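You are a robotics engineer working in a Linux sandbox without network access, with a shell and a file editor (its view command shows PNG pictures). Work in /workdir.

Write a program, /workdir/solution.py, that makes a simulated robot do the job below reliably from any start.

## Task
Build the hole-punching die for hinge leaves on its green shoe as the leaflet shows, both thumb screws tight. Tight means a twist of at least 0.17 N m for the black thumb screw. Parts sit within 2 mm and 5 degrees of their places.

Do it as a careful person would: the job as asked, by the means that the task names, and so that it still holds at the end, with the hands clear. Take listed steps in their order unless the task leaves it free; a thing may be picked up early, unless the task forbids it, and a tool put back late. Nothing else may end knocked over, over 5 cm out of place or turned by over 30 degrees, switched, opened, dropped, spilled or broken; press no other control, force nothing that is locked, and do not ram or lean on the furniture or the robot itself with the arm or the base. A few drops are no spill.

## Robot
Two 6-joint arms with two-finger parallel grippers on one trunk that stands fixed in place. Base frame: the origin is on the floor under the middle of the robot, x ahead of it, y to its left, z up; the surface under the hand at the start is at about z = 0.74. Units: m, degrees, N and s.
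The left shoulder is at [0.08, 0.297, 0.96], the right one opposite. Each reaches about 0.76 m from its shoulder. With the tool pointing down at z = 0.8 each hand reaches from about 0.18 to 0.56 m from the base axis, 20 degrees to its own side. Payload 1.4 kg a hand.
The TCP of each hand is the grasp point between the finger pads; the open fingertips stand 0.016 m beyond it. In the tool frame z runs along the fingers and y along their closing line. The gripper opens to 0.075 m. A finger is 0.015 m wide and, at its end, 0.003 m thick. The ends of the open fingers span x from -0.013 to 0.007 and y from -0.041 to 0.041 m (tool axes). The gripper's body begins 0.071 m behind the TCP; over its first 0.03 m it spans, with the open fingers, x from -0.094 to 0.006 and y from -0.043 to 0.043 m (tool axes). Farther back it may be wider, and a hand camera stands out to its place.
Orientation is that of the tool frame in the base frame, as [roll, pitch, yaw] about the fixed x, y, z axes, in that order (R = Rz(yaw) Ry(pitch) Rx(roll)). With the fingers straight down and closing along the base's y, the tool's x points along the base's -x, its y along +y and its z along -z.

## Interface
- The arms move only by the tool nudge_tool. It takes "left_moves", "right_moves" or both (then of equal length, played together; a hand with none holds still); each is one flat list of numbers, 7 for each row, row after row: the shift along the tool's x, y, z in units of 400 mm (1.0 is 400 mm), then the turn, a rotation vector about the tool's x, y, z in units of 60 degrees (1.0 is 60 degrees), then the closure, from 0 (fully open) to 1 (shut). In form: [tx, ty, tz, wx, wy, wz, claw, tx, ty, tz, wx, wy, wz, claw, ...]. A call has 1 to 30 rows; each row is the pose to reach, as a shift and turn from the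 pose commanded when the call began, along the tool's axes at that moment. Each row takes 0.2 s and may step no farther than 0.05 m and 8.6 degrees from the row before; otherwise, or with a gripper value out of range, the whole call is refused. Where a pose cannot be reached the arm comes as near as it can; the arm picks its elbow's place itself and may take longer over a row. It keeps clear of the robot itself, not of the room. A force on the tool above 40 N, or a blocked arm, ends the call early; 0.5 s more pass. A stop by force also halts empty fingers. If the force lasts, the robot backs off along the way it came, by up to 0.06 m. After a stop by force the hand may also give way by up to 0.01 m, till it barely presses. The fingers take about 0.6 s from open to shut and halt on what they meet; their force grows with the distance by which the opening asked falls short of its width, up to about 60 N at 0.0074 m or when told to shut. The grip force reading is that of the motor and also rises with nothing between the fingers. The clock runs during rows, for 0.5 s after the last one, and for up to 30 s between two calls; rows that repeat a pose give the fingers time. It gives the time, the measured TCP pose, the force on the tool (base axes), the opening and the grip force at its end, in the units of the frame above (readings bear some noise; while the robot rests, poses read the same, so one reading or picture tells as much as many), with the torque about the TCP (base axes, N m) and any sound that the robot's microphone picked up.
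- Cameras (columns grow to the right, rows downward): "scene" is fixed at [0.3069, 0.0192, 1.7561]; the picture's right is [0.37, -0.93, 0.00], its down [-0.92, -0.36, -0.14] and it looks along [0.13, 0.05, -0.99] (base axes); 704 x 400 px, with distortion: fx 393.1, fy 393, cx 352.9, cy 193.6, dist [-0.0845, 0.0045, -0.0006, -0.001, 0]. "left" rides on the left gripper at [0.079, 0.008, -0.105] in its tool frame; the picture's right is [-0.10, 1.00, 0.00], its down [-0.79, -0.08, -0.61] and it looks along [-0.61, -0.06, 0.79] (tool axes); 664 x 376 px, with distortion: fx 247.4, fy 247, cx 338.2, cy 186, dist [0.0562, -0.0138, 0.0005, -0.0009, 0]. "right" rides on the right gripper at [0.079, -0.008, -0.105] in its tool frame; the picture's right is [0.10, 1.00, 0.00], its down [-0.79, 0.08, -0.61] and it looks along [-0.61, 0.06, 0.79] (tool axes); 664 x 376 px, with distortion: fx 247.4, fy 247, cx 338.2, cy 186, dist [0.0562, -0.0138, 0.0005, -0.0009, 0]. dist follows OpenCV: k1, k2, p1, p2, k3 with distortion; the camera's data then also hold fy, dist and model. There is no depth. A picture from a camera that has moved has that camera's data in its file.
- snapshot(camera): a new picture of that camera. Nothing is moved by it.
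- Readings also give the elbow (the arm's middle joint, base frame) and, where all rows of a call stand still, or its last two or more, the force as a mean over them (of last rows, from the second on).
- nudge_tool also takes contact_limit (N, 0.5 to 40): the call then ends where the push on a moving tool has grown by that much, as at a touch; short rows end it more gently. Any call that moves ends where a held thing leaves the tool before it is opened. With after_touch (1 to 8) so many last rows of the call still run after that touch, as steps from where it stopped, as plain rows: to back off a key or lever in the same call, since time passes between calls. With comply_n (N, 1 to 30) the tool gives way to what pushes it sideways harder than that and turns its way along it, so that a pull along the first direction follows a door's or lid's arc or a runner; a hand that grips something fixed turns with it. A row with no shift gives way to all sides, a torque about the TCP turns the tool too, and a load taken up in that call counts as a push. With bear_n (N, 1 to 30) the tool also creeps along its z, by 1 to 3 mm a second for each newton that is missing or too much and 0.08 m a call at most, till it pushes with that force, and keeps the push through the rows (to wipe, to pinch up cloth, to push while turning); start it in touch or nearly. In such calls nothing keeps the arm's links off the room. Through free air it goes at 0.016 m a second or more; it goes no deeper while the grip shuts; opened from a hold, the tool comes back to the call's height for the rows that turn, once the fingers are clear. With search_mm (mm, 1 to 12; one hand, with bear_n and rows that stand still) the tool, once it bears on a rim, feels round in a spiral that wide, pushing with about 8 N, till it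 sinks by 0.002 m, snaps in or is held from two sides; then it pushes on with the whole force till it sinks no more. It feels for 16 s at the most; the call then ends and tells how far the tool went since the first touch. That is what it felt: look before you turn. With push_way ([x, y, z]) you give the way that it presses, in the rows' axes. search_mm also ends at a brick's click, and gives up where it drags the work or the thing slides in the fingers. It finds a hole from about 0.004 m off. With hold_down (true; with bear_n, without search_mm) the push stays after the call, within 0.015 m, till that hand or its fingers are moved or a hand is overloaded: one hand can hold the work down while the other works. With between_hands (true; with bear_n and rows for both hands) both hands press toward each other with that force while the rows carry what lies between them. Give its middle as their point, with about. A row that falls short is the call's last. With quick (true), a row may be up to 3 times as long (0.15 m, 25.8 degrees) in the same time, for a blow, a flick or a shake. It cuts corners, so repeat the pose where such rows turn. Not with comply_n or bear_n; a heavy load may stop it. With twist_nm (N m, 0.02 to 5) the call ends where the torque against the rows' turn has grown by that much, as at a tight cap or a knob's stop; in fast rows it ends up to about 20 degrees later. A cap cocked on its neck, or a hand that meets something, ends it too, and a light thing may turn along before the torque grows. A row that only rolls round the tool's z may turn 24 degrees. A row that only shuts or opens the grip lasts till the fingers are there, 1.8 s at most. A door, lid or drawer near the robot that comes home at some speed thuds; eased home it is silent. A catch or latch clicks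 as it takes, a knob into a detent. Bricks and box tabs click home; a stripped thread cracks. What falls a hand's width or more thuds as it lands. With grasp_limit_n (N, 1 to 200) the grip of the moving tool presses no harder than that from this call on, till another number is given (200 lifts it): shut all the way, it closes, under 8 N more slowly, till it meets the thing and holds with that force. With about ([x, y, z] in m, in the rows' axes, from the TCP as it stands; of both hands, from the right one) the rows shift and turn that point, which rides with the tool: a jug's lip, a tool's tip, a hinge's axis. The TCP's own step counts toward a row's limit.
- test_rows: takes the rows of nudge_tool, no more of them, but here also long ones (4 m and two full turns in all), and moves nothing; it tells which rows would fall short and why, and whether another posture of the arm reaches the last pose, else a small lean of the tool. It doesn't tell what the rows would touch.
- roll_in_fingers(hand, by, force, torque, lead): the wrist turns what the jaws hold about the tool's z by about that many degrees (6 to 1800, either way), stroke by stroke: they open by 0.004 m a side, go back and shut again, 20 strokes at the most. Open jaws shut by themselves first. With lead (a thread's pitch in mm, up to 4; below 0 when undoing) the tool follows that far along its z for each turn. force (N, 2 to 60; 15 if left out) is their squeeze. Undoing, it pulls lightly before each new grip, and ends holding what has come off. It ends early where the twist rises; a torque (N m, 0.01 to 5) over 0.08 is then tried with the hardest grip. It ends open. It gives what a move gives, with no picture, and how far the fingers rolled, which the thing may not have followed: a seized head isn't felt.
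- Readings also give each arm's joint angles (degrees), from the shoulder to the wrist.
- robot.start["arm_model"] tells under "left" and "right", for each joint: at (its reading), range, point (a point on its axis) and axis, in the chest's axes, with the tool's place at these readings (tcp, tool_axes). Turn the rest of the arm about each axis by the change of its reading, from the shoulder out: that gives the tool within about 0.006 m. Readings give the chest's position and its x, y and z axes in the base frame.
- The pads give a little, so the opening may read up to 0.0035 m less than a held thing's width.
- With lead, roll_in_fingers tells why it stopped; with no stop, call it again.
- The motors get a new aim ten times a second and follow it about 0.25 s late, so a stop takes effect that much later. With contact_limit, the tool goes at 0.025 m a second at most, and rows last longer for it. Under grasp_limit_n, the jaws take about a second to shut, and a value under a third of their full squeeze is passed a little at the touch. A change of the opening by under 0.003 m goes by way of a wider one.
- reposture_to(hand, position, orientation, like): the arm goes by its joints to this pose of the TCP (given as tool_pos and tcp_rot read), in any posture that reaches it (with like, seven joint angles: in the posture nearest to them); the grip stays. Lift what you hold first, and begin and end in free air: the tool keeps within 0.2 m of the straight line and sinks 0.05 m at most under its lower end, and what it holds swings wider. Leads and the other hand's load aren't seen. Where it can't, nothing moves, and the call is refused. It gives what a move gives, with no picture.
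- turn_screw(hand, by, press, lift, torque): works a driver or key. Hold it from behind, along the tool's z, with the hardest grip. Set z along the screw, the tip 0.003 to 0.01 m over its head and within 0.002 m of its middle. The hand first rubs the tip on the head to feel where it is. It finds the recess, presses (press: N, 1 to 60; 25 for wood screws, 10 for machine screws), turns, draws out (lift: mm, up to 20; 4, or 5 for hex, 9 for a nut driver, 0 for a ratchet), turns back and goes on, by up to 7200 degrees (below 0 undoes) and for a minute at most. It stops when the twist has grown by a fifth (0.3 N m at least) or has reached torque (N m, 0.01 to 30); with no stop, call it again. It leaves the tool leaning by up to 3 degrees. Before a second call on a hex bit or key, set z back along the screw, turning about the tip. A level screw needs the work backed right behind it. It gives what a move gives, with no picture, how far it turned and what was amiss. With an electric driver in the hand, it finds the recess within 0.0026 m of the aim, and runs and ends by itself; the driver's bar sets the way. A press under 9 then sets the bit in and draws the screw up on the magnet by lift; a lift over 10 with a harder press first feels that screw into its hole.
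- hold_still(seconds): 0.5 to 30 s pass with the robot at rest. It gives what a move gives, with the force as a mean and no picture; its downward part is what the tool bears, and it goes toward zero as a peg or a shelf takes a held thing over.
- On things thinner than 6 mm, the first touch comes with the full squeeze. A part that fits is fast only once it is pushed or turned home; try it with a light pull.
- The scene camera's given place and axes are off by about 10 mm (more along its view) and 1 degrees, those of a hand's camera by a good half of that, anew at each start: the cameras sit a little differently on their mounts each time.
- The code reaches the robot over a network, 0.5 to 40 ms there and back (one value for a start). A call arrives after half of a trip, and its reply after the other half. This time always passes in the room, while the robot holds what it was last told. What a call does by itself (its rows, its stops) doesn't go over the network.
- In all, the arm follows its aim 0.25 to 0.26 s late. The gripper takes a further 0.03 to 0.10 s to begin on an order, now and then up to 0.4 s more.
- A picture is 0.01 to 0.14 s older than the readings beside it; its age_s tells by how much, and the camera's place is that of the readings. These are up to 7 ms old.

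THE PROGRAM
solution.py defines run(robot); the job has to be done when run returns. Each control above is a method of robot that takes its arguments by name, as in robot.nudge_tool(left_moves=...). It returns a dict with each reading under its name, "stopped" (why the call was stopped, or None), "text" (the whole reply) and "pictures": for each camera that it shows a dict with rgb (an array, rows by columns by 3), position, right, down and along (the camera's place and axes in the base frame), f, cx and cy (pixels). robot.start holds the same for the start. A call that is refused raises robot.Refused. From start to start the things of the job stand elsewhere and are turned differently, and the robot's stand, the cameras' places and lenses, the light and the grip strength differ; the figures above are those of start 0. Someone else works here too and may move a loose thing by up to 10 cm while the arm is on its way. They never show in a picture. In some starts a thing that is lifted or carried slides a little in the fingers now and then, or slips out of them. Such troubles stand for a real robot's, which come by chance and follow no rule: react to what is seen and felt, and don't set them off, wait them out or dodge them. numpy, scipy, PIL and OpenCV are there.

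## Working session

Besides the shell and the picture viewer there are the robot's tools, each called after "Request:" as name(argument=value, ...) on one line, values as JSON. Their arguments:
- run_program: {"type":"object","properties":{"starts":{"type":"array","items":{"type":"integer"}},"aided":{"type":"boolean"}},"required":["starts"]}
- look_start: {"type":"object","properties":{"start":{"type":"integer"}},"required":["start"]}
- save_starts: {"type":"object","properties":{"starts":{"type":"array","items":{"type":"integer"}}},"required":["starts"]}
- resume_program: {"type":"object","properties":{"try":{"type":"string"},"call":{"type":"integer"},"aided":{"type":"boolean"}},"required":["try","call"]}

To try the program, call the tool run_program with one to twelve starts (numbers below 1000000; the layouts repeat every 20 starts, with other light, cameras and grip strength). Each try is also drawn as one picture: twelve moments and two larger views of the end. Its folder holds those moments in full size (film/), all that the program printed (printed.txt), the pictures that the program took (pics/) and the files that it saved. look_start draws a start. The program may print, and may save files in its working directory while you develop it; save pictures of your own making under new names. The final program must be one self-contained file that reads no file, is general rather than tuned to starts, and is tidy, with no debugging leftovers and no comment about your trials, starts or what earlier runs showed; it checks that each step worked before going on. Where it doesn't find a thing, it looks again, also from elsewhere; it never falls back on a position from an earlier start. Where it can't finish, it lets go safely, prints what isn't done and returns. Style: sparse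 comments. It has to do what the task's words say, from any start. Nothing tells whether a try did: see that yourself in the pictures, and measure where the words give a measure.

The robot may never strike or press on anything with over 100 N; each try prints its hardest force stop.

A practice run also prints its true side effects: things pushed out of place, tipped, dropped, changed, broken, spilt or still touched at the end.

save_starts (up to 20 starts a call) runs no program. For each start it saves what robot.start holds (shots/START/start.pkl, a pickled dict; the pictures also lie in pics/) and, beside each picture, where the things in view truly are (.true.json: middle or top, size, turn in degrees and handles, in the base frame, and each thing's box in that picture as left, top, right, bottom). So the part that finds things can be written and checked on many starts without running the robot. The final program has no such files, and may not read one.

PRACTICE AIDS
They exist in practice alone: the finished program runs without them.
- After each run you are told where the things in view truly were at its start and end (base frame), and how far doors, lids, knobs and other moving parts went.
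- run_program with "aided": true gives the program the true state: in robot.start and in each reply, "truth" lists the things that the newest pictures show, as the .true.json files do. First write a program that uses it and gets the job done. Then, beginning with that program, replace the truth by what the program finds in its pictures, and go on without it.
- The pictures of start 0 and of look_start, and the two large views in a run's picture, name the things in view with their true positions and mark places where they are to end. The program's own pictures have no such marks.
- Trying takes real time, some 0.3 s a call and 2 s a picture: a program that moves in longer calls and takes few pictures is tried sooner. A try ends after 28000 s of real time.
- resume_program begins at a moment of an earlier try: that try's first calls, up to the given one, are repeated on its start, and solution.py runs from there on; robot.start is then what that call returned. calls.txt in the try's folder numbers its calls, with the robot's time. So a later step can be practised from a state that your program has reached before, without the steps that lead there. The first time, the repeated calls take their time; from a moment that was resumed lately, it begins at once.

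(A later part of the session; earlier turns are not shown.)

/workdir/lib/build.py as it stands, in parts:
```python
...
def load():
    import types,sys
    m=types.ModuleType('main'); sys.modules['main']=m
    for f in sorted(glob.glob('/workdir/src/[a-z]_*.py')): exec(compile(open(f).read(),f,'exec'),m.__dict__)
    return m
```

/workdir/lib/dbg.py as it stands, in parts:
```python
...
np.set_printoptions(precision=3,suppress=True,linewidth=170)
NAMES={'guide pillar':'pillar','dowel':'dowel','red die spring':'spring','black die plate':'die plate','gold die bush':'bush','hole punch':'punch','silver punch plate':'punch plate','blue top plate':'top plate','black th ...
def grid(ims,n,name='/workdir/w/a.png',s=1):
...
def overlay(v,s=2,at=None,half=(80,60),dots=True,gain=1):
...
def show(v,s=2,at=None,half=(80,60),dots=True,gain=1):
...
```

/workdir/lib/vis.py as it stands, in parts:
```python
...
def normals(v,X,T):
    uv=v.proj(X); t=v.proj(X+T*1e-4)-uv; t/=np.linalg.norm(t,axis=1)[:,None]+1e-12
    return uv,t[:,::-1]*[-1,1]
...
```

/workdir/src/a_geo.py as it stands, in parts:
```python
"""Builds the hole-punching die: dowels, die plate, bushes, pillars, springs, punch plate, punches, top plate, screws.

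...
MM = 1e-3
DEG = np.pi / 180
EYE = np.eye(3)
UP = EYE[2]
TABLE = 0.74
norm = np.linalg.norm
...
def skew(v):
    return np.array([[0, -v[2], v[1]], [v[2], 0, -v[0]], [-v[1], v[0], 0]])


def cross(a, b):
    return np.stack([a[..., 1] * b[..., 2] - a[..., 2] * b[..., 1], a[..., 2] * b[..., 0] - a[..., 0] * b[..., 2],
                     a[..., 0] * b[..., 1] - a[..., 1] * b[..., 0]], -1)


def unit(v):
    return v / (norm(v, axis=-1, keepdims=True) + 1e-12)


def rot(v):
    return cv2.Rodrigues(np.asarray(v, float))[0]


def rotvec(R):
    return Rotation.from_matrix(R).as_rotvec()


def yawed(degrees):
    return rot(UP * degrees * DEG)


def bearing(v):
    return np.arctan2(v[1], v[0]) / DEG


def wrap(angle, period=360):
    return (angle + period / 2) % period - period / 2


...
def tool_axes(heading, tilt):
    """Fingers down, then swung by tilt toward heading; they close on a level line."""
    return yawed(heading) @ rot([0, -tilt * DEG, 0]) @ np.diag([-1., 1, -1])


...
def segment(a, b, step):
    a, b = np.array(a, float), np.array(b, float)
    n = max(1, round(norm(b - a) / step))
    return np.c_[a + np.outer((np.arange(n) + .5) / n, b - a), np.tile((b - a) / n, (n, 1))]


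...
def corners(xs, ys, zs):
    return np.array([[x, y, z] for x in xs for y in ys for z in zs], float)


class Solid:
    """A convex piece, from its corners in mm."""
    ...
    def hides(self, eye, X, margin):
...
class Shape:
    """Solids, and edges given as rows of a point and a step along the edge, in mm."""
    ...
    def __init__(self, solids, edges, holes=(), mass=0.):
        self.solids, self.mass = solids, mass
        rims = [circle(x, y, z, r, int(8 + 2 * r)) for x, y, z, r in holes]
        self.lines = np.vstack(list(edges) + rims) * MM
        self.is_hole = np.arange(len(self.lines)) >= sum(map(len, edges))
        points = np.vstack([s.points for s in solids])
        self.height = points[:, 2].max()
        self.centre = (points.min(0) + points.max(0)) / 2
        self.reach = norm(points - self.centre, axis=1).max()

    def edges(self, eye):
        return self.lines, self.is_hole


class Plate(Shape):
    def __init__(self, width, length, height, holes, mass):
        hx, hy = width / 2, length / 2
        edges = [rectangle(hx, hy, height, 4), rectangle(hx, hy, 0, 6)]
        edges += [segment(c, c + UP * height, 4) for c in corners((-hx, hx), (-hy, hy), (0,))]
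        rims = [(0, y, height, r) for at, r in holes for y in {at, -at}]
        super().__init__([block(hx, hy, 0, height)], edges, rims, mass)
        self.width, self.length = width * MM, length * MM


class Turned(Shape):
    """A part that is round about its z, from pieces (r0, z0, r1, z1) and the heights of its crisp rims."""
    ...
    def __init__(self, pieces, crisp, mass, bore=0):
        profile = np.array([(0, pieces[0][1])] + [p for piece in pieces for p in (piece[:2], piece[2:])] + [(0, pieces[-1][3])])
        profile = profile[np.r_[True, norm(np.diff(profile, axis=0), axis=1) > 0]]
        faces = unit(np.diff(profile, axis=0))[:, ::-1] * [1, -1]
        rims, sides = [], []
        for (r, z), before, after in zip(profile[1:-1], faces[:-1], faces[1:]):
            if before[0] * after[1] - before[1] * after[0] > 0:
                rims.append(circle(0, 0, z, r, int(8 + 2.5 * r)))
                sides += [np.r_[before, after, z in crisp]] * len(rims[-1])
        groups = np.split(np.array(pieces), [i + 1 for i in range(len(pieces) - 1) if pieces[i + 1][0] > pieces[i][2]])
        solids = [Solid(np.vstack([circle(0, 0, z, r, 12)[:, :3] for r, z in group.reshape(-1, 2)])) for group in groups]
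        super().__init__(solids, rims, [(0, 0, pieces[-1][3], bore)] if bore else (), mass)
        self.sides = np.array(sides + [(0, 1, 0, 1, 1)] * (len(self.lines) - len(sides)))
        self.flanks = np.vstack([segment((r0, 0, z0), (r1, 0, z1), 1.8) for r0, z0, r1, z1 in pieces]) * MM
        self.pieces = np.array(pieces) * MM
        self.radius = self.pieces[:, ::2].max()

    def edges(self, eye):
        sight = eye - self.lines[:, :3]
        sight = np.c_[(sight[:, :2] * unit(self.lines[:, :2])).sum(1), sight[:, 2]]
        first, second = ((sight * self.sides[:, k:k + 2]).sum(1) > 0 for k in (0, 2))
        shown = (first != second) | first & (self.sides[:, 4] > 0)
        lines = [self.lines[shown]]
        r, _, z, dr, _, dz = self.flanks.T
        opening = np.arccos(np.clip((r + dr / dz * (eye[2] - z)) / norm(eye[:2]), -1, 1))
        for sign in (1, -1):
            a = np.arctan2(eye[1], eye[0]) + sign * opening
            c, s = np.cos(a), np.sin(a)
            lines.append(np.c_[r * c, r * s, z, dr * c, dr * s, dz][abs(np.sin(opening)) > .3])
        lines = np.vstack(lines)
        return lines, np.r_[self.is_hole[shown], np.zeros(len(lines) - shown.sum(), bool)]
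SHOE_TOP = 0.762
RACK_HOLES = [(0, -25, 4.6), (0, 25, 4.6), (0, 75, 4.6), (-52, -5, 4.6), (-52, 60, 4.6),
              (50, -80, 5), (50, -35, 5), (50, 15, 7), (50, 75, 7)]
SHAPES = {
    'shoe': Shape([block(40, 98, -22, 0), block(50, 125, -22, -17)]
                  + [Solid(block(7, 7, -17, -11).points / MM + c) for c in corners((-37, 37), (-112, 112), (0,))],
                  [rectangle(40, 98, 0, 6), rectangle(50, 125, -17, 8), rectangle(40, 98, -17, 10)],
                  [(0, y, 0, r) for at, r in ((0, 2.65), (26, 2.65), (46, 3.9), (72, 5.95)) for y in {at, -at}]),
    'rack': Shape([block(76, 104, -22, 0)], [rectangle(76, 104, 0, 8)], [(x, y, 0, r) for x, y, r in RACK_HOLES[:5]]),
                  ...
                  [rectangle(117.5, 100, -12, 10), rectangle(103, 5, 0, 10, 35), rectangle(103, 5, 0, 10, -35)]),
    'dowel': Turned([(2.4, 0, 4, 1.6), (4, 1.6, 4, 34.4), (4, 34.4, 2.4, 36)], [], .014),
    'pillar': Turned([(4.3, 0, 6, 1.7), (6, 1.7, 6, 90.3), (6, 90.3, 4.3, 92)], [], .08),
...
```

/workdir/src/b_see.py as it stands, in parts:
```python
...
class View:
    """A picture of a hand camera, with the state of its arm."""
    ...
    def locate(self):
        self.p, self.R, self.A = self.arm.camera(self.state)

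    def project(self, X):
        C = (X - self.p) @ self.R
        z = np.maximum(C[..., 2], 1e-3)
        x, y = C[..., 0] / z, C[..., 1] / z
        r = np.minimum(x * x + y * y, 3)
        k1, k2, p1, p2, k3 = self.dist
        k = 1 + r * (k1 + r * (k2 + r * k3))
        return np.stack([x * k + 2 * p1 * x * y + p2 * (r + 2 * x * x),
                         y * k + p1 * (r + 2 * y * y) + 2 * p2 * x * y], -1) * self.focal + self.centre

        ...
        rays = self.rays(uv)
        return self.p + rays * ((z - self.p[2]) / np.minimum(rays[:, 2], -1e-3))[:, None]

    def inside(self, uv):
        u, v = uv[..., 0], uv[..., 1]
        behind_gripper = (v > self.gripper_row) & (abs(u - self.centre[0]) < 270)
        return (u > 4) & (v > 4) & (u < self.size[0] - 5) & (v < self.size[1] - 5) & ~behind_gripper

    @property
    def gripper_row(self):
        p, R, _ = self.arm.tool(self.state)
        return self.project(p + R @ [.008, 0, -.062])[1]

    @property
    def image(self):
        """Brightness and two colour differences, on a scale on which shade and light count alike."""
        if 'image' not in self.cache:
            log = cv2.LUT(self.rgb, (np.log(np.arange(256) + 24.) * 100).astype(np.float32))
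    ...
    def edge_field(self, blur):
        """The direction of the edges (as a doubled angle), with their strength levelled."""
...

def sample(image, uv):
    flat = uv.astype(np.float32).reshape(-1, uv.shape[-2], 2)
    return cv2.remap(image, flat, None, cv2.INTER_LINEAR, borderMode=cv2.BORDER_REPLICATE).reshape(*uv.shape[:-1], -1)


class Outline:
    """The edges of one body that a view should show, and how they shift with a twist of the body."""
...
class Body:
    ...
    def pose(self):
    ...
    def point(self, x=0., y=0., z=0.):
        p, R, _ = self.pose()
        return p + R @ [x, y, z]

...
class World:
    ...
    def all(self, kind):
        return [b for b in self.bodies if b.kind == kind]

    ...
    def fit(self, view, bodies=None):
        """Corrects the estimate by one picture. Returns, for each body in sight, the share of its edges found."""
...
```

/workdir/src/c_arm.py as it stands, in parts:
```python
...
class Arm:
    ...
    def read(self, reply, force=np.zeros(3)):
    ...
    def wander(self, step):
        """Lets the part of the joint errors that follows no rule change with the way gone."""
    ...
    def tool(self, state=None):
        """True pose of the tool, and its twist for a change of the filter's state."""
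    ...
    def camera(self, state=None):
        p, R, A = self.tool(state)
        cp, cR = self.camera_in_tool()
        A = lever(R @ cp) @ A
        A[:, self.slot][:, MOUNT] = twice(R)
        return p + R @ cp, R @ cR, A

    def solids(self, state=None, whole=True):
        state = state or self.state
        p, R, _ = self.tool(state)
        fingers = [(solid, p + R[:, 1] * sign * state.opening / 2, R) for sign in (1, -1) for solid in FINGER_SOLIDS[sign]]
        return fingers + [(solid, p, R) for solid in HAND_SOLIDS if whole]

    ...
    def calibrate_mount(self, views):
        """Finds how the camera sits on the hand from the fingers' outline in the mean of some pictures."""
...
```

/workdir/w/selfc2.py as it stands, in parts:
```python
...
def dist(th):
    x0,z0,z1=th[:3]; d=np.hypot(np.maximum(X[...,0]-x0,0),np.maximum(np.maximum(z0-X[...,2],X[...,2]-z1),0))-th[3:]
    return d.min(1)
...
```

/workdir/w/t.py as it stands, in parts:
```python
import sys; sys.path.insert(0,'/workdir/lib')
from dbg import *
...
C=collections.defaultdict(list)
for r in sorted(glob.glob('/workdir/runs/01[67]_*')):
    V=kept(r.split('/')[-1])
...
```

```bash
cd /workdir; python - <<'E'
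s=open('src/a_geo.py').read()
s=s.replace('''    def edges(self, eye):
        return self.lines, self.is_hole

''','''    def edges(self, eye):
        return self.lines, self.is_hole

    def sketch(self, eyes):
        """A few edges for each of many eyes, which of them show, and the turn about z that they need."""
        thin = len(self.lines) // 60 + 1
        lines, solid = self.lines[::thin] * np.repeat([1, thin], 3), self.solids[0]
        on_face = abs(lines[:, :3] @ solid.normals.T + solid.offsets) < 1e-5
        facing = eyes @ solid.normals.T + solid.offsets > 0
        return lines[None].astype(np.float32), (facing @ on_face.T) | ~on_face.any(1), np.zeros(len(eyes))

    def lowest(self, R):
        return (self.points @ R[..., 2, :, None]).min((-1, -2))

''')
s=s.replace('''        points = np.vstack([s.points for s in solids])
        self.height''','''        self.points = points = np.vstack([s.points for s in solids])
        self.height''')
s=s.replace('''        self.radius = self.pieces[:, ::2].max()
''','''        self.radius = self.pieces[:, ::2].max()
        self.sketches = np.array([self.outline_from(level) for level in np.arange(-82.5, 90, 15)], np.float32)

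    def outline_from(self, elevation, count=28):
        eye = self.centre + .25 * np.array([np.cos(elevation * DEG), 0, np.sin(elevation * DEG)])
        lines = self.edges(eye)[0]
        lines = lines[~np.any([solid.hides(eye, lines[:, :3], -.2 * MM) for solid in self.solids], 0)]
        length = norm(cross(lines[:, 3:], unit(eye - self.centre)), axis=1)
        chosen = np.searchsorted(length.cumsum(), (np.arange(count) + .5) * length.sum() / count)
        return np.c_[lines[chosen, :3], lines[chosen, 3:] * (length.sum() / count / length[chosen])[:, None]]

    def sketch(self, eyes):
        level = (np.arcsin(unit(eyes - self.centre)[:, 2]) / DEG + 90) // 15
        return self.sketches[level.astype(int)], True, np.arctan2(eyes[:, 1], eyes[:, 0])
''')
s=s.replace("""    'dowel': Turned""","""    'leaflet': Shape([Solid(np.vstack([corners((0, 280), (-212, 212), (0,)), corners((140,), (-212, 212), (263,))]))],
                     [segment((0, -212, 0), (0, 212, 0), 10)] + [segment((0, y, 0), (94, y, 176.6), 10) for y in (-212, 212)]),
    'dowel': Turned""",1)
s=s.replace('''def yawed(degrees):
    return rot(UP * degrees * DEG)
''','''def turned(axis, degrees):
    """Turns about the x, y or z axis (0, 1, 2) by one angle or by a stack of them."""
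    a = np.asarray(degrees)[..., None, None] * DEG
    K = skew(EYE[axis])
    return EYE + np.sin(a) * K + (1 - np.cos(a)) * (K @ K)


def yawed(degrees):
    return turned(2, degrees)
''')
s=s.replace("return yawed(heading) @ rot([0, -tilt * DEG, 0]) @ np.diag([-1., 1, -1])","return yawed(heading) @ turned(1, -tilt) @ np.diag([-1., 1, -1])")
s=s.replace('''def bearing(v):
    return np.arctan2(v[1], v[0]) / DEG''','''def bearing(v):
    return np.arctan2(v[..., 1], v[..., 0]) / DEG


def lean(v):
    """The angle between a direction and straight up."""
    return np.arccos(np.clip(v[..., 2], -1, 1)) / DEG''')
s=s.replace('''def rotvec(R):''','''def apply(R, v):
    return (R @ np.asarray(v)[..., None])[..., 0]


def rotvec(R):''')
s+='''

class Relief:
    """The height of the things over a patch of the table."""

    def __init__(self, bodies, centre=(.5, 0), half=(.45, .7), cell=3 * MM):
        self.cell, self.corner = cell, np.array(centre[:2]) - half
        self.size = (2 * np.array(half) / cell).astype(int)
        self.maps = {0: np.full(self.size, TABLE, np.float32)}
        for body in bodies:
            p, R, _ = body.pose()
            for solid in body.shape.solids:
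                self.add(solid, p, R)

    def cells(self, X):
        return ((X[..., :2] - self.corner) / self.cell + .5).astype(np.int32).clip(0, self.size - 1)

    def add(self, solid, p, R):
        cells = self.cells(solid.points @ R.T + p)
        (i0, j0), (i1, j1) = cells.min(0), cells.max(0) + 1
        x, y = np.ogrid[i0:i1, j0:j1]
        top, bottom = np.inf, -np.inf
        for n, d in zip(solid.normals @ R.T, solid.offsets):
            room = -d - n[0] * (x * self.cell + self.corner[0] - p[0]) - n[1] * (y * self.cell + self.corner[1] - p[1])
            if n[2] > -1e-6:
                top = np.minimum(top, room / max(n[2], 1e-6))
            else:
                bottom = np.maximum(bottom, room / n[2])
        patch = self.maps[0][i0:i1, j0:j1]
        patch[:] = np.where(top >= bottom, np.maximum(patch, top + p[2]), patch)

    def height(self, X, margin=0):
        """The greatest height within margin of each point."""
        k = round(margin / self.cell)
        if k not in self.maps:
            self.maps[k] = cv2.dilate(self.maps[0], cv2.getStructuringElement(cv2.MORPH_ELLIPSE, (2 * k + 1,) * 2))
        cells = self.cells(X)
        return self.maps[k][cells[..., 0], cells[..., 1]]
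'''
open('src/a_geo.py','w').write(s)
s=open('src/b_see.py').read()
s=s.replace('''        C = (X - self.p) @ self.R
        z = np.maximum''','''        return self.pixel((X - self.p) @ self.R)

    def pixel(self, C):
        z = np.maximum''')
s=s.replace("k1, k2, p1, p2, k3 = self.dist\n","k1, k2, p1, p2, k3 = self.dist.tolist()\n")
s=s.replace('''        return np.stack([x * k + 2 * p1 * x * y + p2 * (r + 2 * x * x),
                         y * k + p1 * (r + 2 * y * y) + 2 * p2 * x * y], -1) * self.focal + self.centre''','''        (fx, fy), (cx, cy) = self.focal.tolist(), self.centre.tolist()
        return np.stack([(x * k + 2 * p1 * x * y + p2 * (r + 2 * x * x)) * fx + cx,
                         (y * k + p1 * (r + 2 * y * y) + 2 * p2 * x * y) * fy + cy], -1)''')
s=s.replace('''def sample(image, uv):
    flat = uv.astype(np.float32).reshape(-1, uv.shape[-2], 2)
    return cv2.remap(image, flat, None, cv2.INTER_LINEAR, borderMode=cv2.BORDER_REPLICATE).reshape(*uv.shape[:-1], -1)
''','''def sample(image, uv):
    flat = uv.astype(np.float32).reshape(-1, 2)
    rows = np.pad(flat, ((0, 256 - len(flat) % 256), (0, 0))).reshape(-1, 256, 2)
    values = cv2.remap(image, rows, None, cv2.INTER_LINEAR, borderMode=cv2.BORDER_REPLICATE)
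    return values.reshape(rows.size // 2, -1)[:len(flat)].reshape(*uv.shape[:-1], values.size * 2 // rows.size)
''')
open('src/b_see.py','w').write(s)
E
cat > src/d_find.py <<'E'


# ---------------------------------------------------------------- finding things

# The two colour differences of each kind, and how far they stray.
COLOURS = {'shoe': (-33, 6, 12), 'rack': (9, 22, 9), 'tray': (9, 22, 9), 'leaflet': (-4, 0, 12), 'bush': (13, 50, 20),
           'spring': (62, 32, 25), 'top plate': (-30, -52, 20), 'die plate': (-7, -8, 8), 'punch plate': (-4, 0, 9),
           'screw': (-6, -7, 9), 'punch': (-4, 0, 15), 'dowel': (0, 6, 20), 'pillar': (0, 6, 20)}
FIXTURES = {'shoe': SHOE_TOP, 'rack': SHOE_TOP, 'tray': .758, 'leaflet': TABLE}
SPOTS = {'shoe': corners((-25, 25), (-60, 60), (0,)), 'rack': corners((-40, 25), (-60, 50), (0,)),
         'tray': corners((-100, 0, 100), (-85, 85), (-12,)), 'leaflet': corners((3,), (-200, -100, 0, 100, 200), (5.6,))}
RACK_DEPTH = .014


def colour_match(kind, pixels):
    red, yellow, spread = COLOURS[kind]
    return np.exp(-((pixels[..., 1] - red) ** 2 + (pixels[..., 2] - yellow) ** 2) / (2 * spread ** 2))


def colour_spots(kind):
    shape = SHAPES[kind]
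    if kind in SPOTS:
        return SPOTS[kind] * MM
    if shape.round:
        return np.outer([.3, .55, .8], UP) * shape.height
    return corners((-.3, .3), (-.35, 0, .35), (1,)) * [shape.width, shape.length, shape.height]


class Search:
    """Looks for things in several views at once, leaving out what the known things explain."""

    def __init__(self, world, views, middle=(.5, 0), half=(.33, .6)):
        self.world, self.views = world, views
        self.middle, self.half = np.array(middle[:2]), np.array(half)
        self.refresh()

    def refresh(self):
        self.fields, self.masks = {}, {}
        placed = [b for b in self.world.bodies if not b.holder]
        self.relief = Relief([b for b in placed if not b.shape.round])
        for view in self.views:
            mask = view.inside(np.indices(view.size[::-1])[::-1].transpose(1, 2, 0)).astype(np.uint8)
            known = [(s, *b.pose()[:2]) for b in placed if b.kind not in FIXTURES for s in b.shape.solids]
            for solid, p, R in view.fingers + known:
                C = (solid.points @ R.T + p - view.p) @ view.R
                if C[:, 2].min() > .01:
                    hull = cv2.convexHull(view.pixel(C).round().astype(np.int32))
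                    cv2.fillConvexPoly(mask, hull, 0)
                    cv2.polylines(mask, [hull], True, 0, 3)
            self.masks[view] = mask.astype(np.float32)

    def field(self, view, blur):
        if (view, blur) not in self.fields:
            mask = self.masks[view][..., None]
            edges = cv2.GaussianBlur(view.edge_field(.6) * mask, (0, 0), blur) * np.hypot(blur, 1)
            self.fields[view, blur] = np.dstack([edges, mask])
        return self.fields[view, blur]

    def worth(self, view, P, size):
        """How much a view tells about things of this size at P."""
        C = (P - view.p) @ view.R
        distance = norm(C, axis=-1)
        near = (abs(view.pixel(C) - view.centre) < view.size / 2 + (250 * size / distance)[..., None]).all(-1)
        return np.minimum((.25 + size) / distance, 1.3) ** 2 * (near & (C[..., 2] > .03) & (distance < .45 + 2 * size))

    def colour(self, kind, P, R):
        spots = P[:, None] + colour_spots(kind) @ R.transpose(0, 2, 1)
        total, weight = np.zeros(len(P)), np.full(len(P), .1)
        for view in self.views:
            w = self.worth(view, P, SHAPES[kind].reach)
            k = np.flatnonzero(w)
            uv = view.project(spots[k])
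            seen = sample(self.masks[view], uv)[..., 0] * w[k, None]
            total[k] += (seen * colour_match(kind, sample(view.image, uv))).mean(1)
            weight[k] += seen.mean(1)
        return total / weight

    def edges(self, kind, P, R, blur):
        """How well the views bear out the outline at each of these poses."""
        shape = SHAPES[kind]
        total, weight = np.zeros(len(P)), np.full(len(P), min(.5, .15 * len(self.views)))
        for view in self.views:
            w = self.worth(view, P, shape.reach)
            k = np.flatnonzero(w)
            if not len(k):
                continue
            lines, shown, spin = shape.sketch(apply(R[k].transpose(0, 2, 1), view.p - P[k]))
            to_camera = (view.R.T @ R[k] @ yawed(spin / DEG)).transpose(0, 2, 1).astype(np.float32)
            C = lines[..., :3] @ to_camera + ((P[k] - view.p) @ view.R).astype(np.float32)[:, None]
            step = lines[..., 3:] @ to_camera
            tx, ty = (step[..., i] - C[..., i] / C[..., 2] * step[..., 2] for i in (0, 1))
            length = np.hypot(tx, ty) + 1e-9
            field = sample(self.field(view, blur), view.pixel(C))
            seen = field[..., 2] * shown * (C[..., 2] > .02) * length
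            scale = w[k] / (length * shown).sum(1)
            total[k] += scale * (seen * (field[..., 0] * (ty * ty - tx * tx) - field[..., 1] * 2 * tx * ty) / length ** 2).sum(1)
            weight[k] += scale * seen.sum(1)
        return total / weight

    def score(self, kind, P, R, blur):
        return self.edges(kind, P, R, blur) * (.4 + .6 * np.minimum(1.5 * self.colour(kind, P, R), 1))

    def grid(self, step):
        x, y = (np.arange(m - h, m + h, step) for m, h in zip(self.middle, self.half))
        P = np.stack(np.broadcast_arrays(x[:, None], y, 0), -1).reshape(-1, 3)
        P[:, 2] = self.relief.height(P)
        return P

    def cluttered(self, step, count):
        """The places on the table and the flat things over which most unexplained edges show."""
        P = self.grid(step)
        for leaflet in self.world.all('leaflet'):
            P = P[leaflet.shape.solids[0].distance((P - leaflet.p) @ leaflet.R) > 4 * MM]
        total, weight = np.zeros(len(P)), np.full(len(P), .2)
        for view in self.views:
            clutter = cv2.GaussianBlur(norm(view.edge_field(.6), axis=2), (0, 0), 4)
            w = self.worth(view, P, .02)
            k = np.flatnonzero(w)
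            found = sample(np.dstack([clutter, self.masks[view]]), view.project(P[k] + UP * 8 * MM))
            total[k] += w[k] * found[:, 1] * np.sqrt(found[:, 0])
            weight[k] += w[k] * found[:, 1]
        return P[np.argsort(-total / weight)[:count]]

    def climb(self, kind, P, R, shift, turn, blurs):
        """Improves poses by trial, shifting them and turning them about their middles."""
        random, centre, count = self.world.random, SHAPES[kind].centre, 40
        for i, blur in enumerate(blurs):
            noise = random.normal(size=(len(P), count, 6)) * .7 ** i * (random.random((len(P), count, 6)) < .6)
            noise[:, 0] = 0
            turns = Rotation.from_rotvec((noise[..., 3:] * turn * DEG).reshape(-1, 3)).as_matrix()
            Rs = R.repeat(count, 0) @ turns
            Ps = ((P + R @ centre)[:, None] + noise[..., :3] * shift * MM).reshape(-1, 3) - Rs @ centre
            scores = self.edges(kind, Ps, Rs, blur).reshape(-1, count)
            best = scores.argmax(1) + count * np.arange(len(P))
            P, R = Ps[best], Rs[best]
        return P, R

    def best(self, kind, P, R, shift, turn, blurs, count):
        """The few best poses, after improving those that stand out among the given ones."""
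        colour = self.colour(kind, P, R)
        P, R = P[colour > .2], R[colour > .2]
        if not len(P):
            return []
        scores = np.concatenate([self.score(kind, P[i:i + 4000], R[i:i + 4000], blurs[0]) for i in range(0, len(P), 4000)])
        middles, chosen = P + R @ SHAPES[kind].centre, []
        while len(chosen) < count and scores.max() > .03:
            chosen.append(scores.argmax())
            scores[norm(middles - middles[chosen[-1]], axis=1) < 3.5 * np.max(shift) * MM] = 0
        if not chosen:
            return []
        P, R = self.climb(kind, P[chosen], R[chosen], shift, turn, blurs)
        return sorted(zip(self.score(kind, P, R, 1), [kind] * len(P), P, R), key=lambda found: -found[0])

    def fixture(self, kind, R):
        P = self.grid(8 * MM) * [1, 1, 0] + FIXTURES[kind] * UP + [.15 * (kind == 'leaflet'), 0, 0]
        return self.best(kind, P, np.tile(R, (len(P), 1, 1)), [4, 4, 0], [0, 0, 1.5], (4, 4, 2, 2, 2, 1, 1), 5)

    def resting(self, kind, places, turns):
        """Poses with each of the turns and the middle over each of the places."""
        shape = SHAPES[kind]
        offset = -(turns @ shape.centre) * [1, 1, 0] - np.outer(shape.lowest(turns), UP)
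        return (places[:, None] + offset).reshape(-1, 3), np.tile(turns, (len(places), 1, 1))

    def plate(self, kind, everywhere):
        places = self.grid(8 * MM)
        places[:, 2] = self.relief.height(places, .04)
        places = places[places[:, 2] < .8]
        if not everywhere:
            places = places[abs(places[:, 2] - FIXTURES['tray']) < 2 * MM]
        places = places[self.colour(kind, *self.resting(kind, places, EYE[None])) > .1]
        turns = yawed(np.arange(0, 180, 7.5) if everywhere else np.arange(-15, 16, 5))
        free = everywhere * np.array([4, 7])
        return self.best(kind, *self.resting(kind, places, turns), [4, 4, 4 * everywhere], [*free, 3],
                         (4, 4, 4, 2, 2, 2, 2, 1, 1, 1), 8)

    def standing(self, kind, places):
        return self.best(kind, *self.resting(kind, places, EYE[None]), [1.5, 1.5, .5], [3, 3, 0], (2, 2, 1, 1, 1), 12)

    def in_rack(self, kind):
        P = np.array([rack.point(x * MM, y * MM, -RACK_DEPTH) for rack in self.world.all('rack')
                      for x, y, r in RACK_HOLES if 0 < r * MM - SHAPES[kind].shaft < 1.5 * MM]).reshape(-1, 3)
        return self.best(kind, P, np.tile(EYE, (len(P), 1, 1)), [.7, .7, 0], [2, 2, 0], (2, 1, 1), 9)

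    def fallen(self, kind, places):
        shape = SHAPES[kind]
        turns = yawed(np.arange(0, 180 if shape.even else 360, 15)) @ turned(1, shape.lying)
        turns = turns if shape.even else np.vstack([turns, turned(1, [180])])
        return self.best(kind, *self.resting(kind, places, turns), [2.5, 2.5, 2], [7, 7, 0], (3, 3, 2, 2, 2, 1, 1, 1), 12)
E
python - <<'E'
s=open('/workdir/src/a_geo.py').read()
s=s.replace('''        self.radius = self.pieces[:, ::2].max()
''','''        self.radius = self.pieces[:, ::2].max()
        self.shaft = self.pieces[self.pieces[:, 1] < .015, ::2].max()
        self.even = self.shaft == self.radius
        self.lying = max(range(60, 91), key=lambda a: self.lowest(turned(1, a)) - (turned(1, a) @ self.centre)[2])
''')
open('/workdir/src/a_geo.py','w').write(s)
s=open('/workdir/src/b_see.py').read()
s=s.replace('''        self.p, self.R, self.A = self.arm.camera(self.state)
''','''        self.p, self.R, self.A = self.arm.camera(self.state)
        self.fingers = self.arm.solids(self.state, False)
        p, R, _ = self.arm.tool(self.state)
        self.gripper_row = self.project(p + R @ [.008, 0, -.062])[1]
''')
a=s.index("    @property\n    def gripper_row"); b=s.index("    @property\n    def image")
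s=s[:a]+s[b:]
open('/workdir/src/b_see.py','w').write(s)
E
cat >> lib/dbg.py <<'E'

def replay_survey(run):
    log=pickle.load(open(f'/workdir/runs/{run}/log.pkl','rb'))
    class Rb: start=log[0][2]
    w=World(); A={n:Arm(Rb,w,n) for n in ('left','right')}; V={n:[] for n in A}
    for n,k,r in log[1:]:
        if n=='nudge_tool':
            for s in A:
                if s+'_moves' in k: A[s].read(r)
        if n=='snapshot' and k['camera'] in A and len(V[k['camera']])<6: V[k['camera']].append(View(r['pictures'][k['camera']],A[k['camera']]))
    T={}
    for n,k,r in log:
        for t in r.get('truth') or []: T[t['name'],tuple(np.round(t['centre'],2))]=t
    return w,V,list(T.values())
E
cat > w/det.py <<'E'
import sys; sys.path.insert(0,'/workdir/lib')
from dbg import *
import glob
def pr(tag,found,T,n=4):
    s=''
    for sc,k,p,R in found[:n]:
        c=p+R@SHAPES[k].centre; d=[norm(c-t['centre']) for t in T if NAMES.get(t['name'])==k]
        s+=' %.2f'%sc+('(%.0f)'%(min(d)*1000) if d else str((p-sh).round(3)))
    print('  %-12s %.1fs'%(tag,time.process_time()-pr.t),s); pr.t=time.process_time()
for run in sys.argv[1:]:
    print(run); w,V,T=replay_survey(run); pr.t=time.process_time()
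    pil=min([t['centre'] for t in T if t['name']=='guide pillar'],key=lambda c:c[1]); sh=np.array([pil[0]-.03,pil[1]-.295,.762])
    shoe=w.add('shoe',sh,EYE,.01,.01)
    for a in w.arms: a.calibrate_mount(V[a.name])
    views=V['left'][::-1]+V['right'][::-1]
    for v in views: v.arm.wander(np.full(6,10.)); w.fit(v)
    pr('calib',[],T)
    S=Search(w,views)
    for k in ('rack','tray','leaflet'):
        f=S.fixture(k,shoe.R); pr(k,f,T,3); w.add(k,*f[0][2:],2,.3)
    for v in views: v.arm.wander(np.full(6,10.)); w.fit(v)
    S.refresh(); pr('calib',[],T)
    for k in ('top plate','punch plate','die plate'):
        f=S.plate(k,k=='top plate'); pr(k,f,T); w.add(k,*f[0][2:],2,1); S.refresh()
    for k in ('pillar','dowel'):
        f=S.in_rack(k); pr(k,f,T)
        for x in f[:2]: w.add(k,*x[2:],1,1)
    S.refresh(); P=S.cluttered(3*MM,6000); pr('clutter',[],T)
    for k in ('spring','bush','screw','punch'):
        f=S.standing(k,P); pr(k,f,T,6)
        for x in f[:2+(k in('bush','punch'))]:
            if x[0]>.15: w.add(k,*x[2:],1,1)
        S.refresh()
    P=S.cluttered(5*MM,600); pr('fallen',S.fallen('punch',P),T)
E
python w/det.py 016_start7 016_start1
```

```text
016_start7
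  calib        0.9s 
  rack         1.5s  0.64[-0.019  0.28   0.   ] 0.64[-0.019  0.28   0.   ] 0.34[-0.019  0.247  0.   ]
  tray         0.8s  0.54[-0.01  -0.27  -0.004] 0.54[-0.01  -0.27  -0.004] 0.20[-0.011 -0.2   -0.004]
  leaflet      1.2s  0.81[ 0.201  0.075 -0.022] 0.78[ 0.199  0.076 -0.022] 0.75[ 0.201  0.077 -0.022]
  calib        0.4s 
  top plate    1.3s  0.66(1) 0.58(7) 0.54(1) 0.42(16)
  punch plate  1.0s  0.60(1) 0.60(1) 0.40(7) 0.40(26)
  die plate    1.0s  0.66(1) 0.40(25) 0.40(24) 0.31(48)
  pillar       0.2s  0.36(2) 0.31(3)
  dowel        0.1s  0.21(122) 0.19(1) 0.18(2) 0.12(79)
  clutter      0.3s 
  spring       0.3s  0.80(1) 0.80(1) 0.79(1) 0.79(1) 0.79(1) 0.79(1)
  bush         0.4s  0.63(2) 0.63(2) 0.63(2) 0.62(1) 0.62(1) 0.62(1)
  screw        0.5s  0.40(2) 0.39(3) 0.39(2) 0.37(1) 0.37(6) 0.37(2)
  punch        0.6s  0.46(2) 0.44(1) 0.43(3) 0.29(84) 0.28(81) 0.20(166)
  fallen       1.1s  0.44(189) 0.42(200) 0.42(206) 0.41(234)
016_start1
  calib        0.7s 
  rack         1.1s  0.70[-0.019  0.281  0.   ] 0.70[-0.019  0.281  0.   ] 0.68[-0.02   0.281  0.   ]
  tray         0.6s  0.52[-0.01  -0.27  -0.004] 0.52[-0.01  -0.27  -0.004] 0.37[ 0.006 -0.27  -0.004]
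  leaflet      1.1s  0.41[ 0.205 -0.142 -0.022] 0.36[ 0.208 -0.129 -0.022] 0.36[ 0.206 -0.09  -0.022]
  calib        0.4s 
  top plate    1.0s  0.81(2) 0.81(2) 0.64(4) 0.56(23)
  punch plate  1.2s  0.55(2) 0.55(2) 0.55(2) 0.37(96)
  die plate    1.0s  0.65(2) 0.61(2) 0.32(25) 0.32(25)
  pillar       0.2s  0.32(1) 0.19(3)
  dowel        0.0s  0.25(141) 0.22(107) 0.17(2) 0.17(1)
  clutter      0.4s 
  spring       0.4s  0.80(1) 0.80(1) 0.80(1) 0.80(1) 0.75(1) 0.73(2)
  bush         0.5s  0.64(2) 0.63(2) 0.61(1) 0.61(1) 0.53(1) 0.51(1)
  screw        0.6s  0.48(2) 0.47(1) 0.45(1) 0.17(269) 0.15(208) 0.14(245)
  punch        0.7s  0.29(2) 0.29(505) 0.27(7) 0.23(164) 0.22(20) 0.18(166)
  fallen       1.2s  0.58(1) 0.58(0) 0.58(1) 0.36(119)
```

```bash
cd /workdir; python - <<'E'
s=open('src/d_find.py').read()
s=s.replace('''    def edges(self, kind, P, R, blur):''','''    def edges(self, kind, P, R, blur):''')
s=s.replace('''            step = lines[..., 3:] @ to_camera
''','''            step = lines[..., 3:] @ to_camera
            if shape.round:
                shown = lines[..., 2] * R[k, 2, 2, None] > (floor[k] - P[k, 2] - 2 * MM)[:, None] - 9 * (R[k, 2, 2, None] < .95)
''')
s=s.replace('''        total, weight = np.zeros(len(P)), np.full(len(P), min(.5, .15 * len(self.views)))
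''','''        total, weight = np.zeros(len(P)), np.full(len(P), min(.5, .15 * len(self.views)))
        floor = np.minimum(self.relief.height(P), P[:, 2] + RACK_DEPTH + 3 * MM) if shape.round else None
''')
s=s.replace("scale = w[k] / (length * shown).sum(1)","scale = w[k] / ((length * shown).sum(1) + 1e-9)")
s=s.replace("scores[norm(middles - middles[chosen[-1]], axis=1) < 3.5 * np.max(shift) * MM] = 0","scores[norm(middles - middles[chosen[-1]], axis=1) < .014] = 0")
s+='''
    def adopt(self, found, wanted, least):
        """Takes the best finds into the world while their kind is wanted and nothing else explains them."""
        for score, kind, p, R in sorted(found, key=lambda f: -f[0]):
            if score > least and kind in wanted and self.is_free(kind, p, R):
                score = self.score(kind, p[None], R[None], 1)[0]
                if score > least:
                    self.world.add(kind, p, R, 2, 2 if SHAPES[kind].round else 1).score = score
                    wanted.remove(kind)
                    self.refresh()

    def is_free(self, kind, p, R):
        middle = p + R @ SHAPES[kind].centre
        return all(solid.distance((middle - b.pose()[0]) @ b.pose()[1]) > 4 * MM
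                   for b in self.world.bodies if b.kind not in FIXTURES for solid in b.shape.solids)

    def parts(self, wanted):
        """Finds what it can of the wanted kinds, and strikes those from the list."""
        for everywhere in (False, True):
            for kind in [k for k in wanted if not SHAPES[k].round and (everywhere or k != 'top plate')]:
                self.adopt(self.plate(kind, everywhere), wanted, .4)
        self.adopt([f for k in {'pillar', 'dowel'} & set(wanted) for f in self.in_rack(k)], wanted, .12)
        for least in (.42, .25):
            places = self.cluttered(3 * MM, 6000)
            self.adopt([f for k in sorted(set(wanted)) if SHAPES[k].round for f in self.standing(k, places)], wanted, least)
            if wanted and (least < .4 or len(wanted) > 9):
                continue
            places = self.cluttered(5 * MM, 800)
            self.adopt([f for k in sorted(set(wanted)) if SHAPES[k].round for f in self.fallen(k, places)], wanted, least + .05)
'''
open('src/d_find.py','w').write(s)
E
cat > w/det.py <<'E'
import sys; sys.path.insert(0,'/workdir/lib')
from dbg import *
import glob
ALL=['dowel']*2+['die plate']+['bush']*3+['pillar']*2+['spring']*2+['punch plate']+['punch']*3+['top plate']+['screw']*2
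for run in sys.argv[1:] or [r.split('/')[-1] for r in sorted(glob.glob('/workdir/runs/01[67]_*'))]:
    w,V,T=replay_survey(run); t0=time.process_time()
    pil=min([t['centre'] for t in T if t['name']=='guide pillar'],key=lambda c:c[1]); sh=np.array([pil[0]-.03,pil[1]-.295,.762])
    shoe=w.add('shoe',sh,EYE,.01,.01)
    for a in w.arms: a.calibrate_mount(V[a.name])
    views=V['left'][::-1]+V['right'][::-1]
    for v in views: v.arm.wander(np.full(6,10.)); w.fit(v)
    S=Search(w,views); s=run[4:]
    for k in ('rack','tray','leaflet'):
        f=S.fixture(k,shoe.R); w.add(k,*f[0][2:],2,.3); s+=' %s %.2f'%(k[:2],f[0][0])
    s+=str((f[0][2]-sh)[:2])
    for v in views: v.arm.wander(np.full(6,10.)); w.fit(v)
    S.refresh(); want=list(ALL); S.parts(want)
    for b in w.bodies[4:]:
        d=min(norm(b.point(*b.shape.centre)-t['centre']) for t in T if NAMES.get(t['name'])==b.kind)*1000
        s+=' %s%d'%(b.kind[:2] if b.shape.round else b.kind[0].upper(),b.score*100)+('(%.0f)'%d if d>3.5 else '')+('L' if b.R[2,2]<.9 else '')
    for k in ('punch','screw'):
        f=S.standing(k,S.cluttered(3*MM,6000)); g=S.fallen(k,S.cluttered(5*MM,800)); s+=' | %.2f %.2f'%(f[0][0],g[0][0])
    f=S.in_rack('dowel'); s+=' | %.2f'%f[0][0] if f else ''
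    print(s,want,'%.0fs'%(time.process_time()-t0),flush=True)
    for v in views: v.arm.wander(np.full(6,10.)); w.fit(v)
    if len(sys.argv)>1: grid([overlay(v,1) for v in views],3)
E
python w/det.py
```

```text
start1 ra 0.70 tr 0.52 le 0.41[ 0.205 -0.142] D64 P54 T80 pi41 do32 do28 pi21 sp80 bu63 bu54 sc47 bu46 pu58L pu30 | 0.27 0.36 | 0.18 0.32 ['spring', 'punch', 'screw'] 26s
start12 ra 0.68 tr 0.41 le 0.89[ 0.168 -0.045] D59 P67 T65 pi45 pi46 do31 do26(52) sp78 sp78 bu68 bu59 bu51 pu43 pu41 pu41 sc41(187) sc41 | 0.26 0.44 | 0.17 0.35 | 0.25 [] 26s
start17 ra 0.67 tr 0.55 le 0.86[ 0.198 -0.083] D66 P57 T57 pi43 do32 do30 pi27 sp79 sp78 bu64 bu60 bu56 sc37(237) sc35 pu28(444) | 0.23 0.39 | 0.16 0.26 | 0.31 ['punch', 'punch'] 25s
start7 ra 0.64 tr 0.54 le 0.81[0.201 0.075] D66 P60 T66 pi44 pi35 do29 do28(123) sp80 sp78 bu62 bu62 bu57 pu45 pu45(4) pu43 sc40 sc36 | 0.31 0.44 | 0.21 0.42 | 0.27 [] 24s
start20 ra 0.70 tr 0.35 le 0.83[0.223 0.043] D72 P56 T70 pi46 pi42 do32(142) do28 sp76 bu67 sp67 bu51 pu48 sc43 pu38 sc38 bu37 pu36 | 0.29 0.40 | 0.24 0.36 | 0.29 [] 28s
start22 ra 0.68 tr 0.46 le 0.91[0.202 0.114] D66 P56 T72 pi45 pi44 do28 do28 sp79 sp76 bu66 bu61 bu62 pu48 pu46 sc42 pu41 sc40 | 0.26 0.38 | 0.18 0.30 [] 27s
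start23 ra 0.61 tr 0.45 le 0.83[ 0.217 -0.054] D62 P58 T52 pi49 pi36 do27 do25(108) sp77 sp76 bu56 bu54 bu50 sc48 pu43 pu40 pu33 | 0.30 0.39 | 0.23 0.30 | 0.25 ['screw'] 26s
start25 ra 0.61 tr 0.49 le 0.29[0.573 0.439] D60 P58 T81 pi47 pi44 do38 do33(123) sp80 sp76 bu66 bu56 bu52 pu49 pu47 pu43 sc43 sc31 | 0.28 0.41 | 0.17 0.38 | 0.32 [] 24s
start29 ra 0.71 tr 0.46 le 0.75[ 0.229 -0.012] D64 P60 T86 pi47 pi37 do30 do29 sp70 sp65 bu62 bu62 bu61 pu44 sc41 sc41 | 0.23 0.42 | 0.18 0.26 ['punch', 'punch'] 26s
start31 ra 0.66 tr 0.43 le 0.28[0.207 0.123] D62 P62 T67 pi48 pi45 do31 do30(79) sp80 sp78 bu66 bu62 bu54 pu48 pu47 sc43 pu41 sc39 | 0.22 0.39 | 0.19 0.35 | 0.30 [] 28s
start33 ra 0.66 tr 0.52 le 0.91[ 0.198 -0.076] D68 P66 T82 pi40 pi39 do34 do32(52) sp79 sp79 bu66 bu65 pu55 sc47 pu46(4) bu45 pu44 sc34 | 0.19 0.45 | 0.20 0.32 | 0.30 [] 25s
start36 ra 0.62 tr 0.39 le 0.83[0.201 0.006] D63 P59 T69(4) pi48 pi46 do32 do27 sp72 sp66 bu61 bu57 bu52 pu46 pu42 sc42 sc40 pu36 | 0.21 0.37 | 0.19 0.31 | 0.33 [] 27s
start38 ra 0.71 tr 0.53 le 0.90[ 0.228 -0.004] D66 P68 T71 pi46 pi42 do39 do31 sp81 sp72 bu62 pu58 bu58 bu57 sc45 pu45 pu50L sc42 | 0.22 0.42 | 0.21 0.34 | 0.32 [] 27s
start39 ra 0.66 tr 0.37 le 0.70[ 0.217 -0.054] D67 P60 T71 pi47 pi44 do34 do32 sp76 sp73 bu61 bu58 pu46 pu44 sc43 sc42 pu37 | 0.24 0.38 | 0.25 0.34 | 0.33 ['bush'] 25s
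```

```bash
cd /workdir; python w/det.py 016_start17; cp w/a.png w/b.png; python w/det.py 017_start25; python - <<'E'
import cv2,numpy as np
a=cv2.imread('/workdir/w/a.png'); b=cv2.imread('/workdir/w/b.png')
cv2.imwrite('/workdir/w/a.png',np.vstack([b[:752],a[:752]]))
E
```

```text
start17 ra 0.67 tr 0.55 le 0.86[ 0.198 -0.083] D66 P57 T57 pi43 do32 do31(140) pi29 sp78 sp77 bu65 bu60 bu56 sc37(236) sc34 pu28(444) | 0.19 0.38 | 0.15 0.25 | 0.31 ['punch', 'punch'] 24s
start25 ra 0.61 tr 0.49 le 0.29[0.573 0.439] D60 P58 T81 pi46 pi44 do38 do33 sp80 sp77 bu65 bu54 pu49 bu49 pu47 pu43 sc43 sc31 | 0.29 0.41 | 0.19 0.38 | 0.32 [] 22s
```

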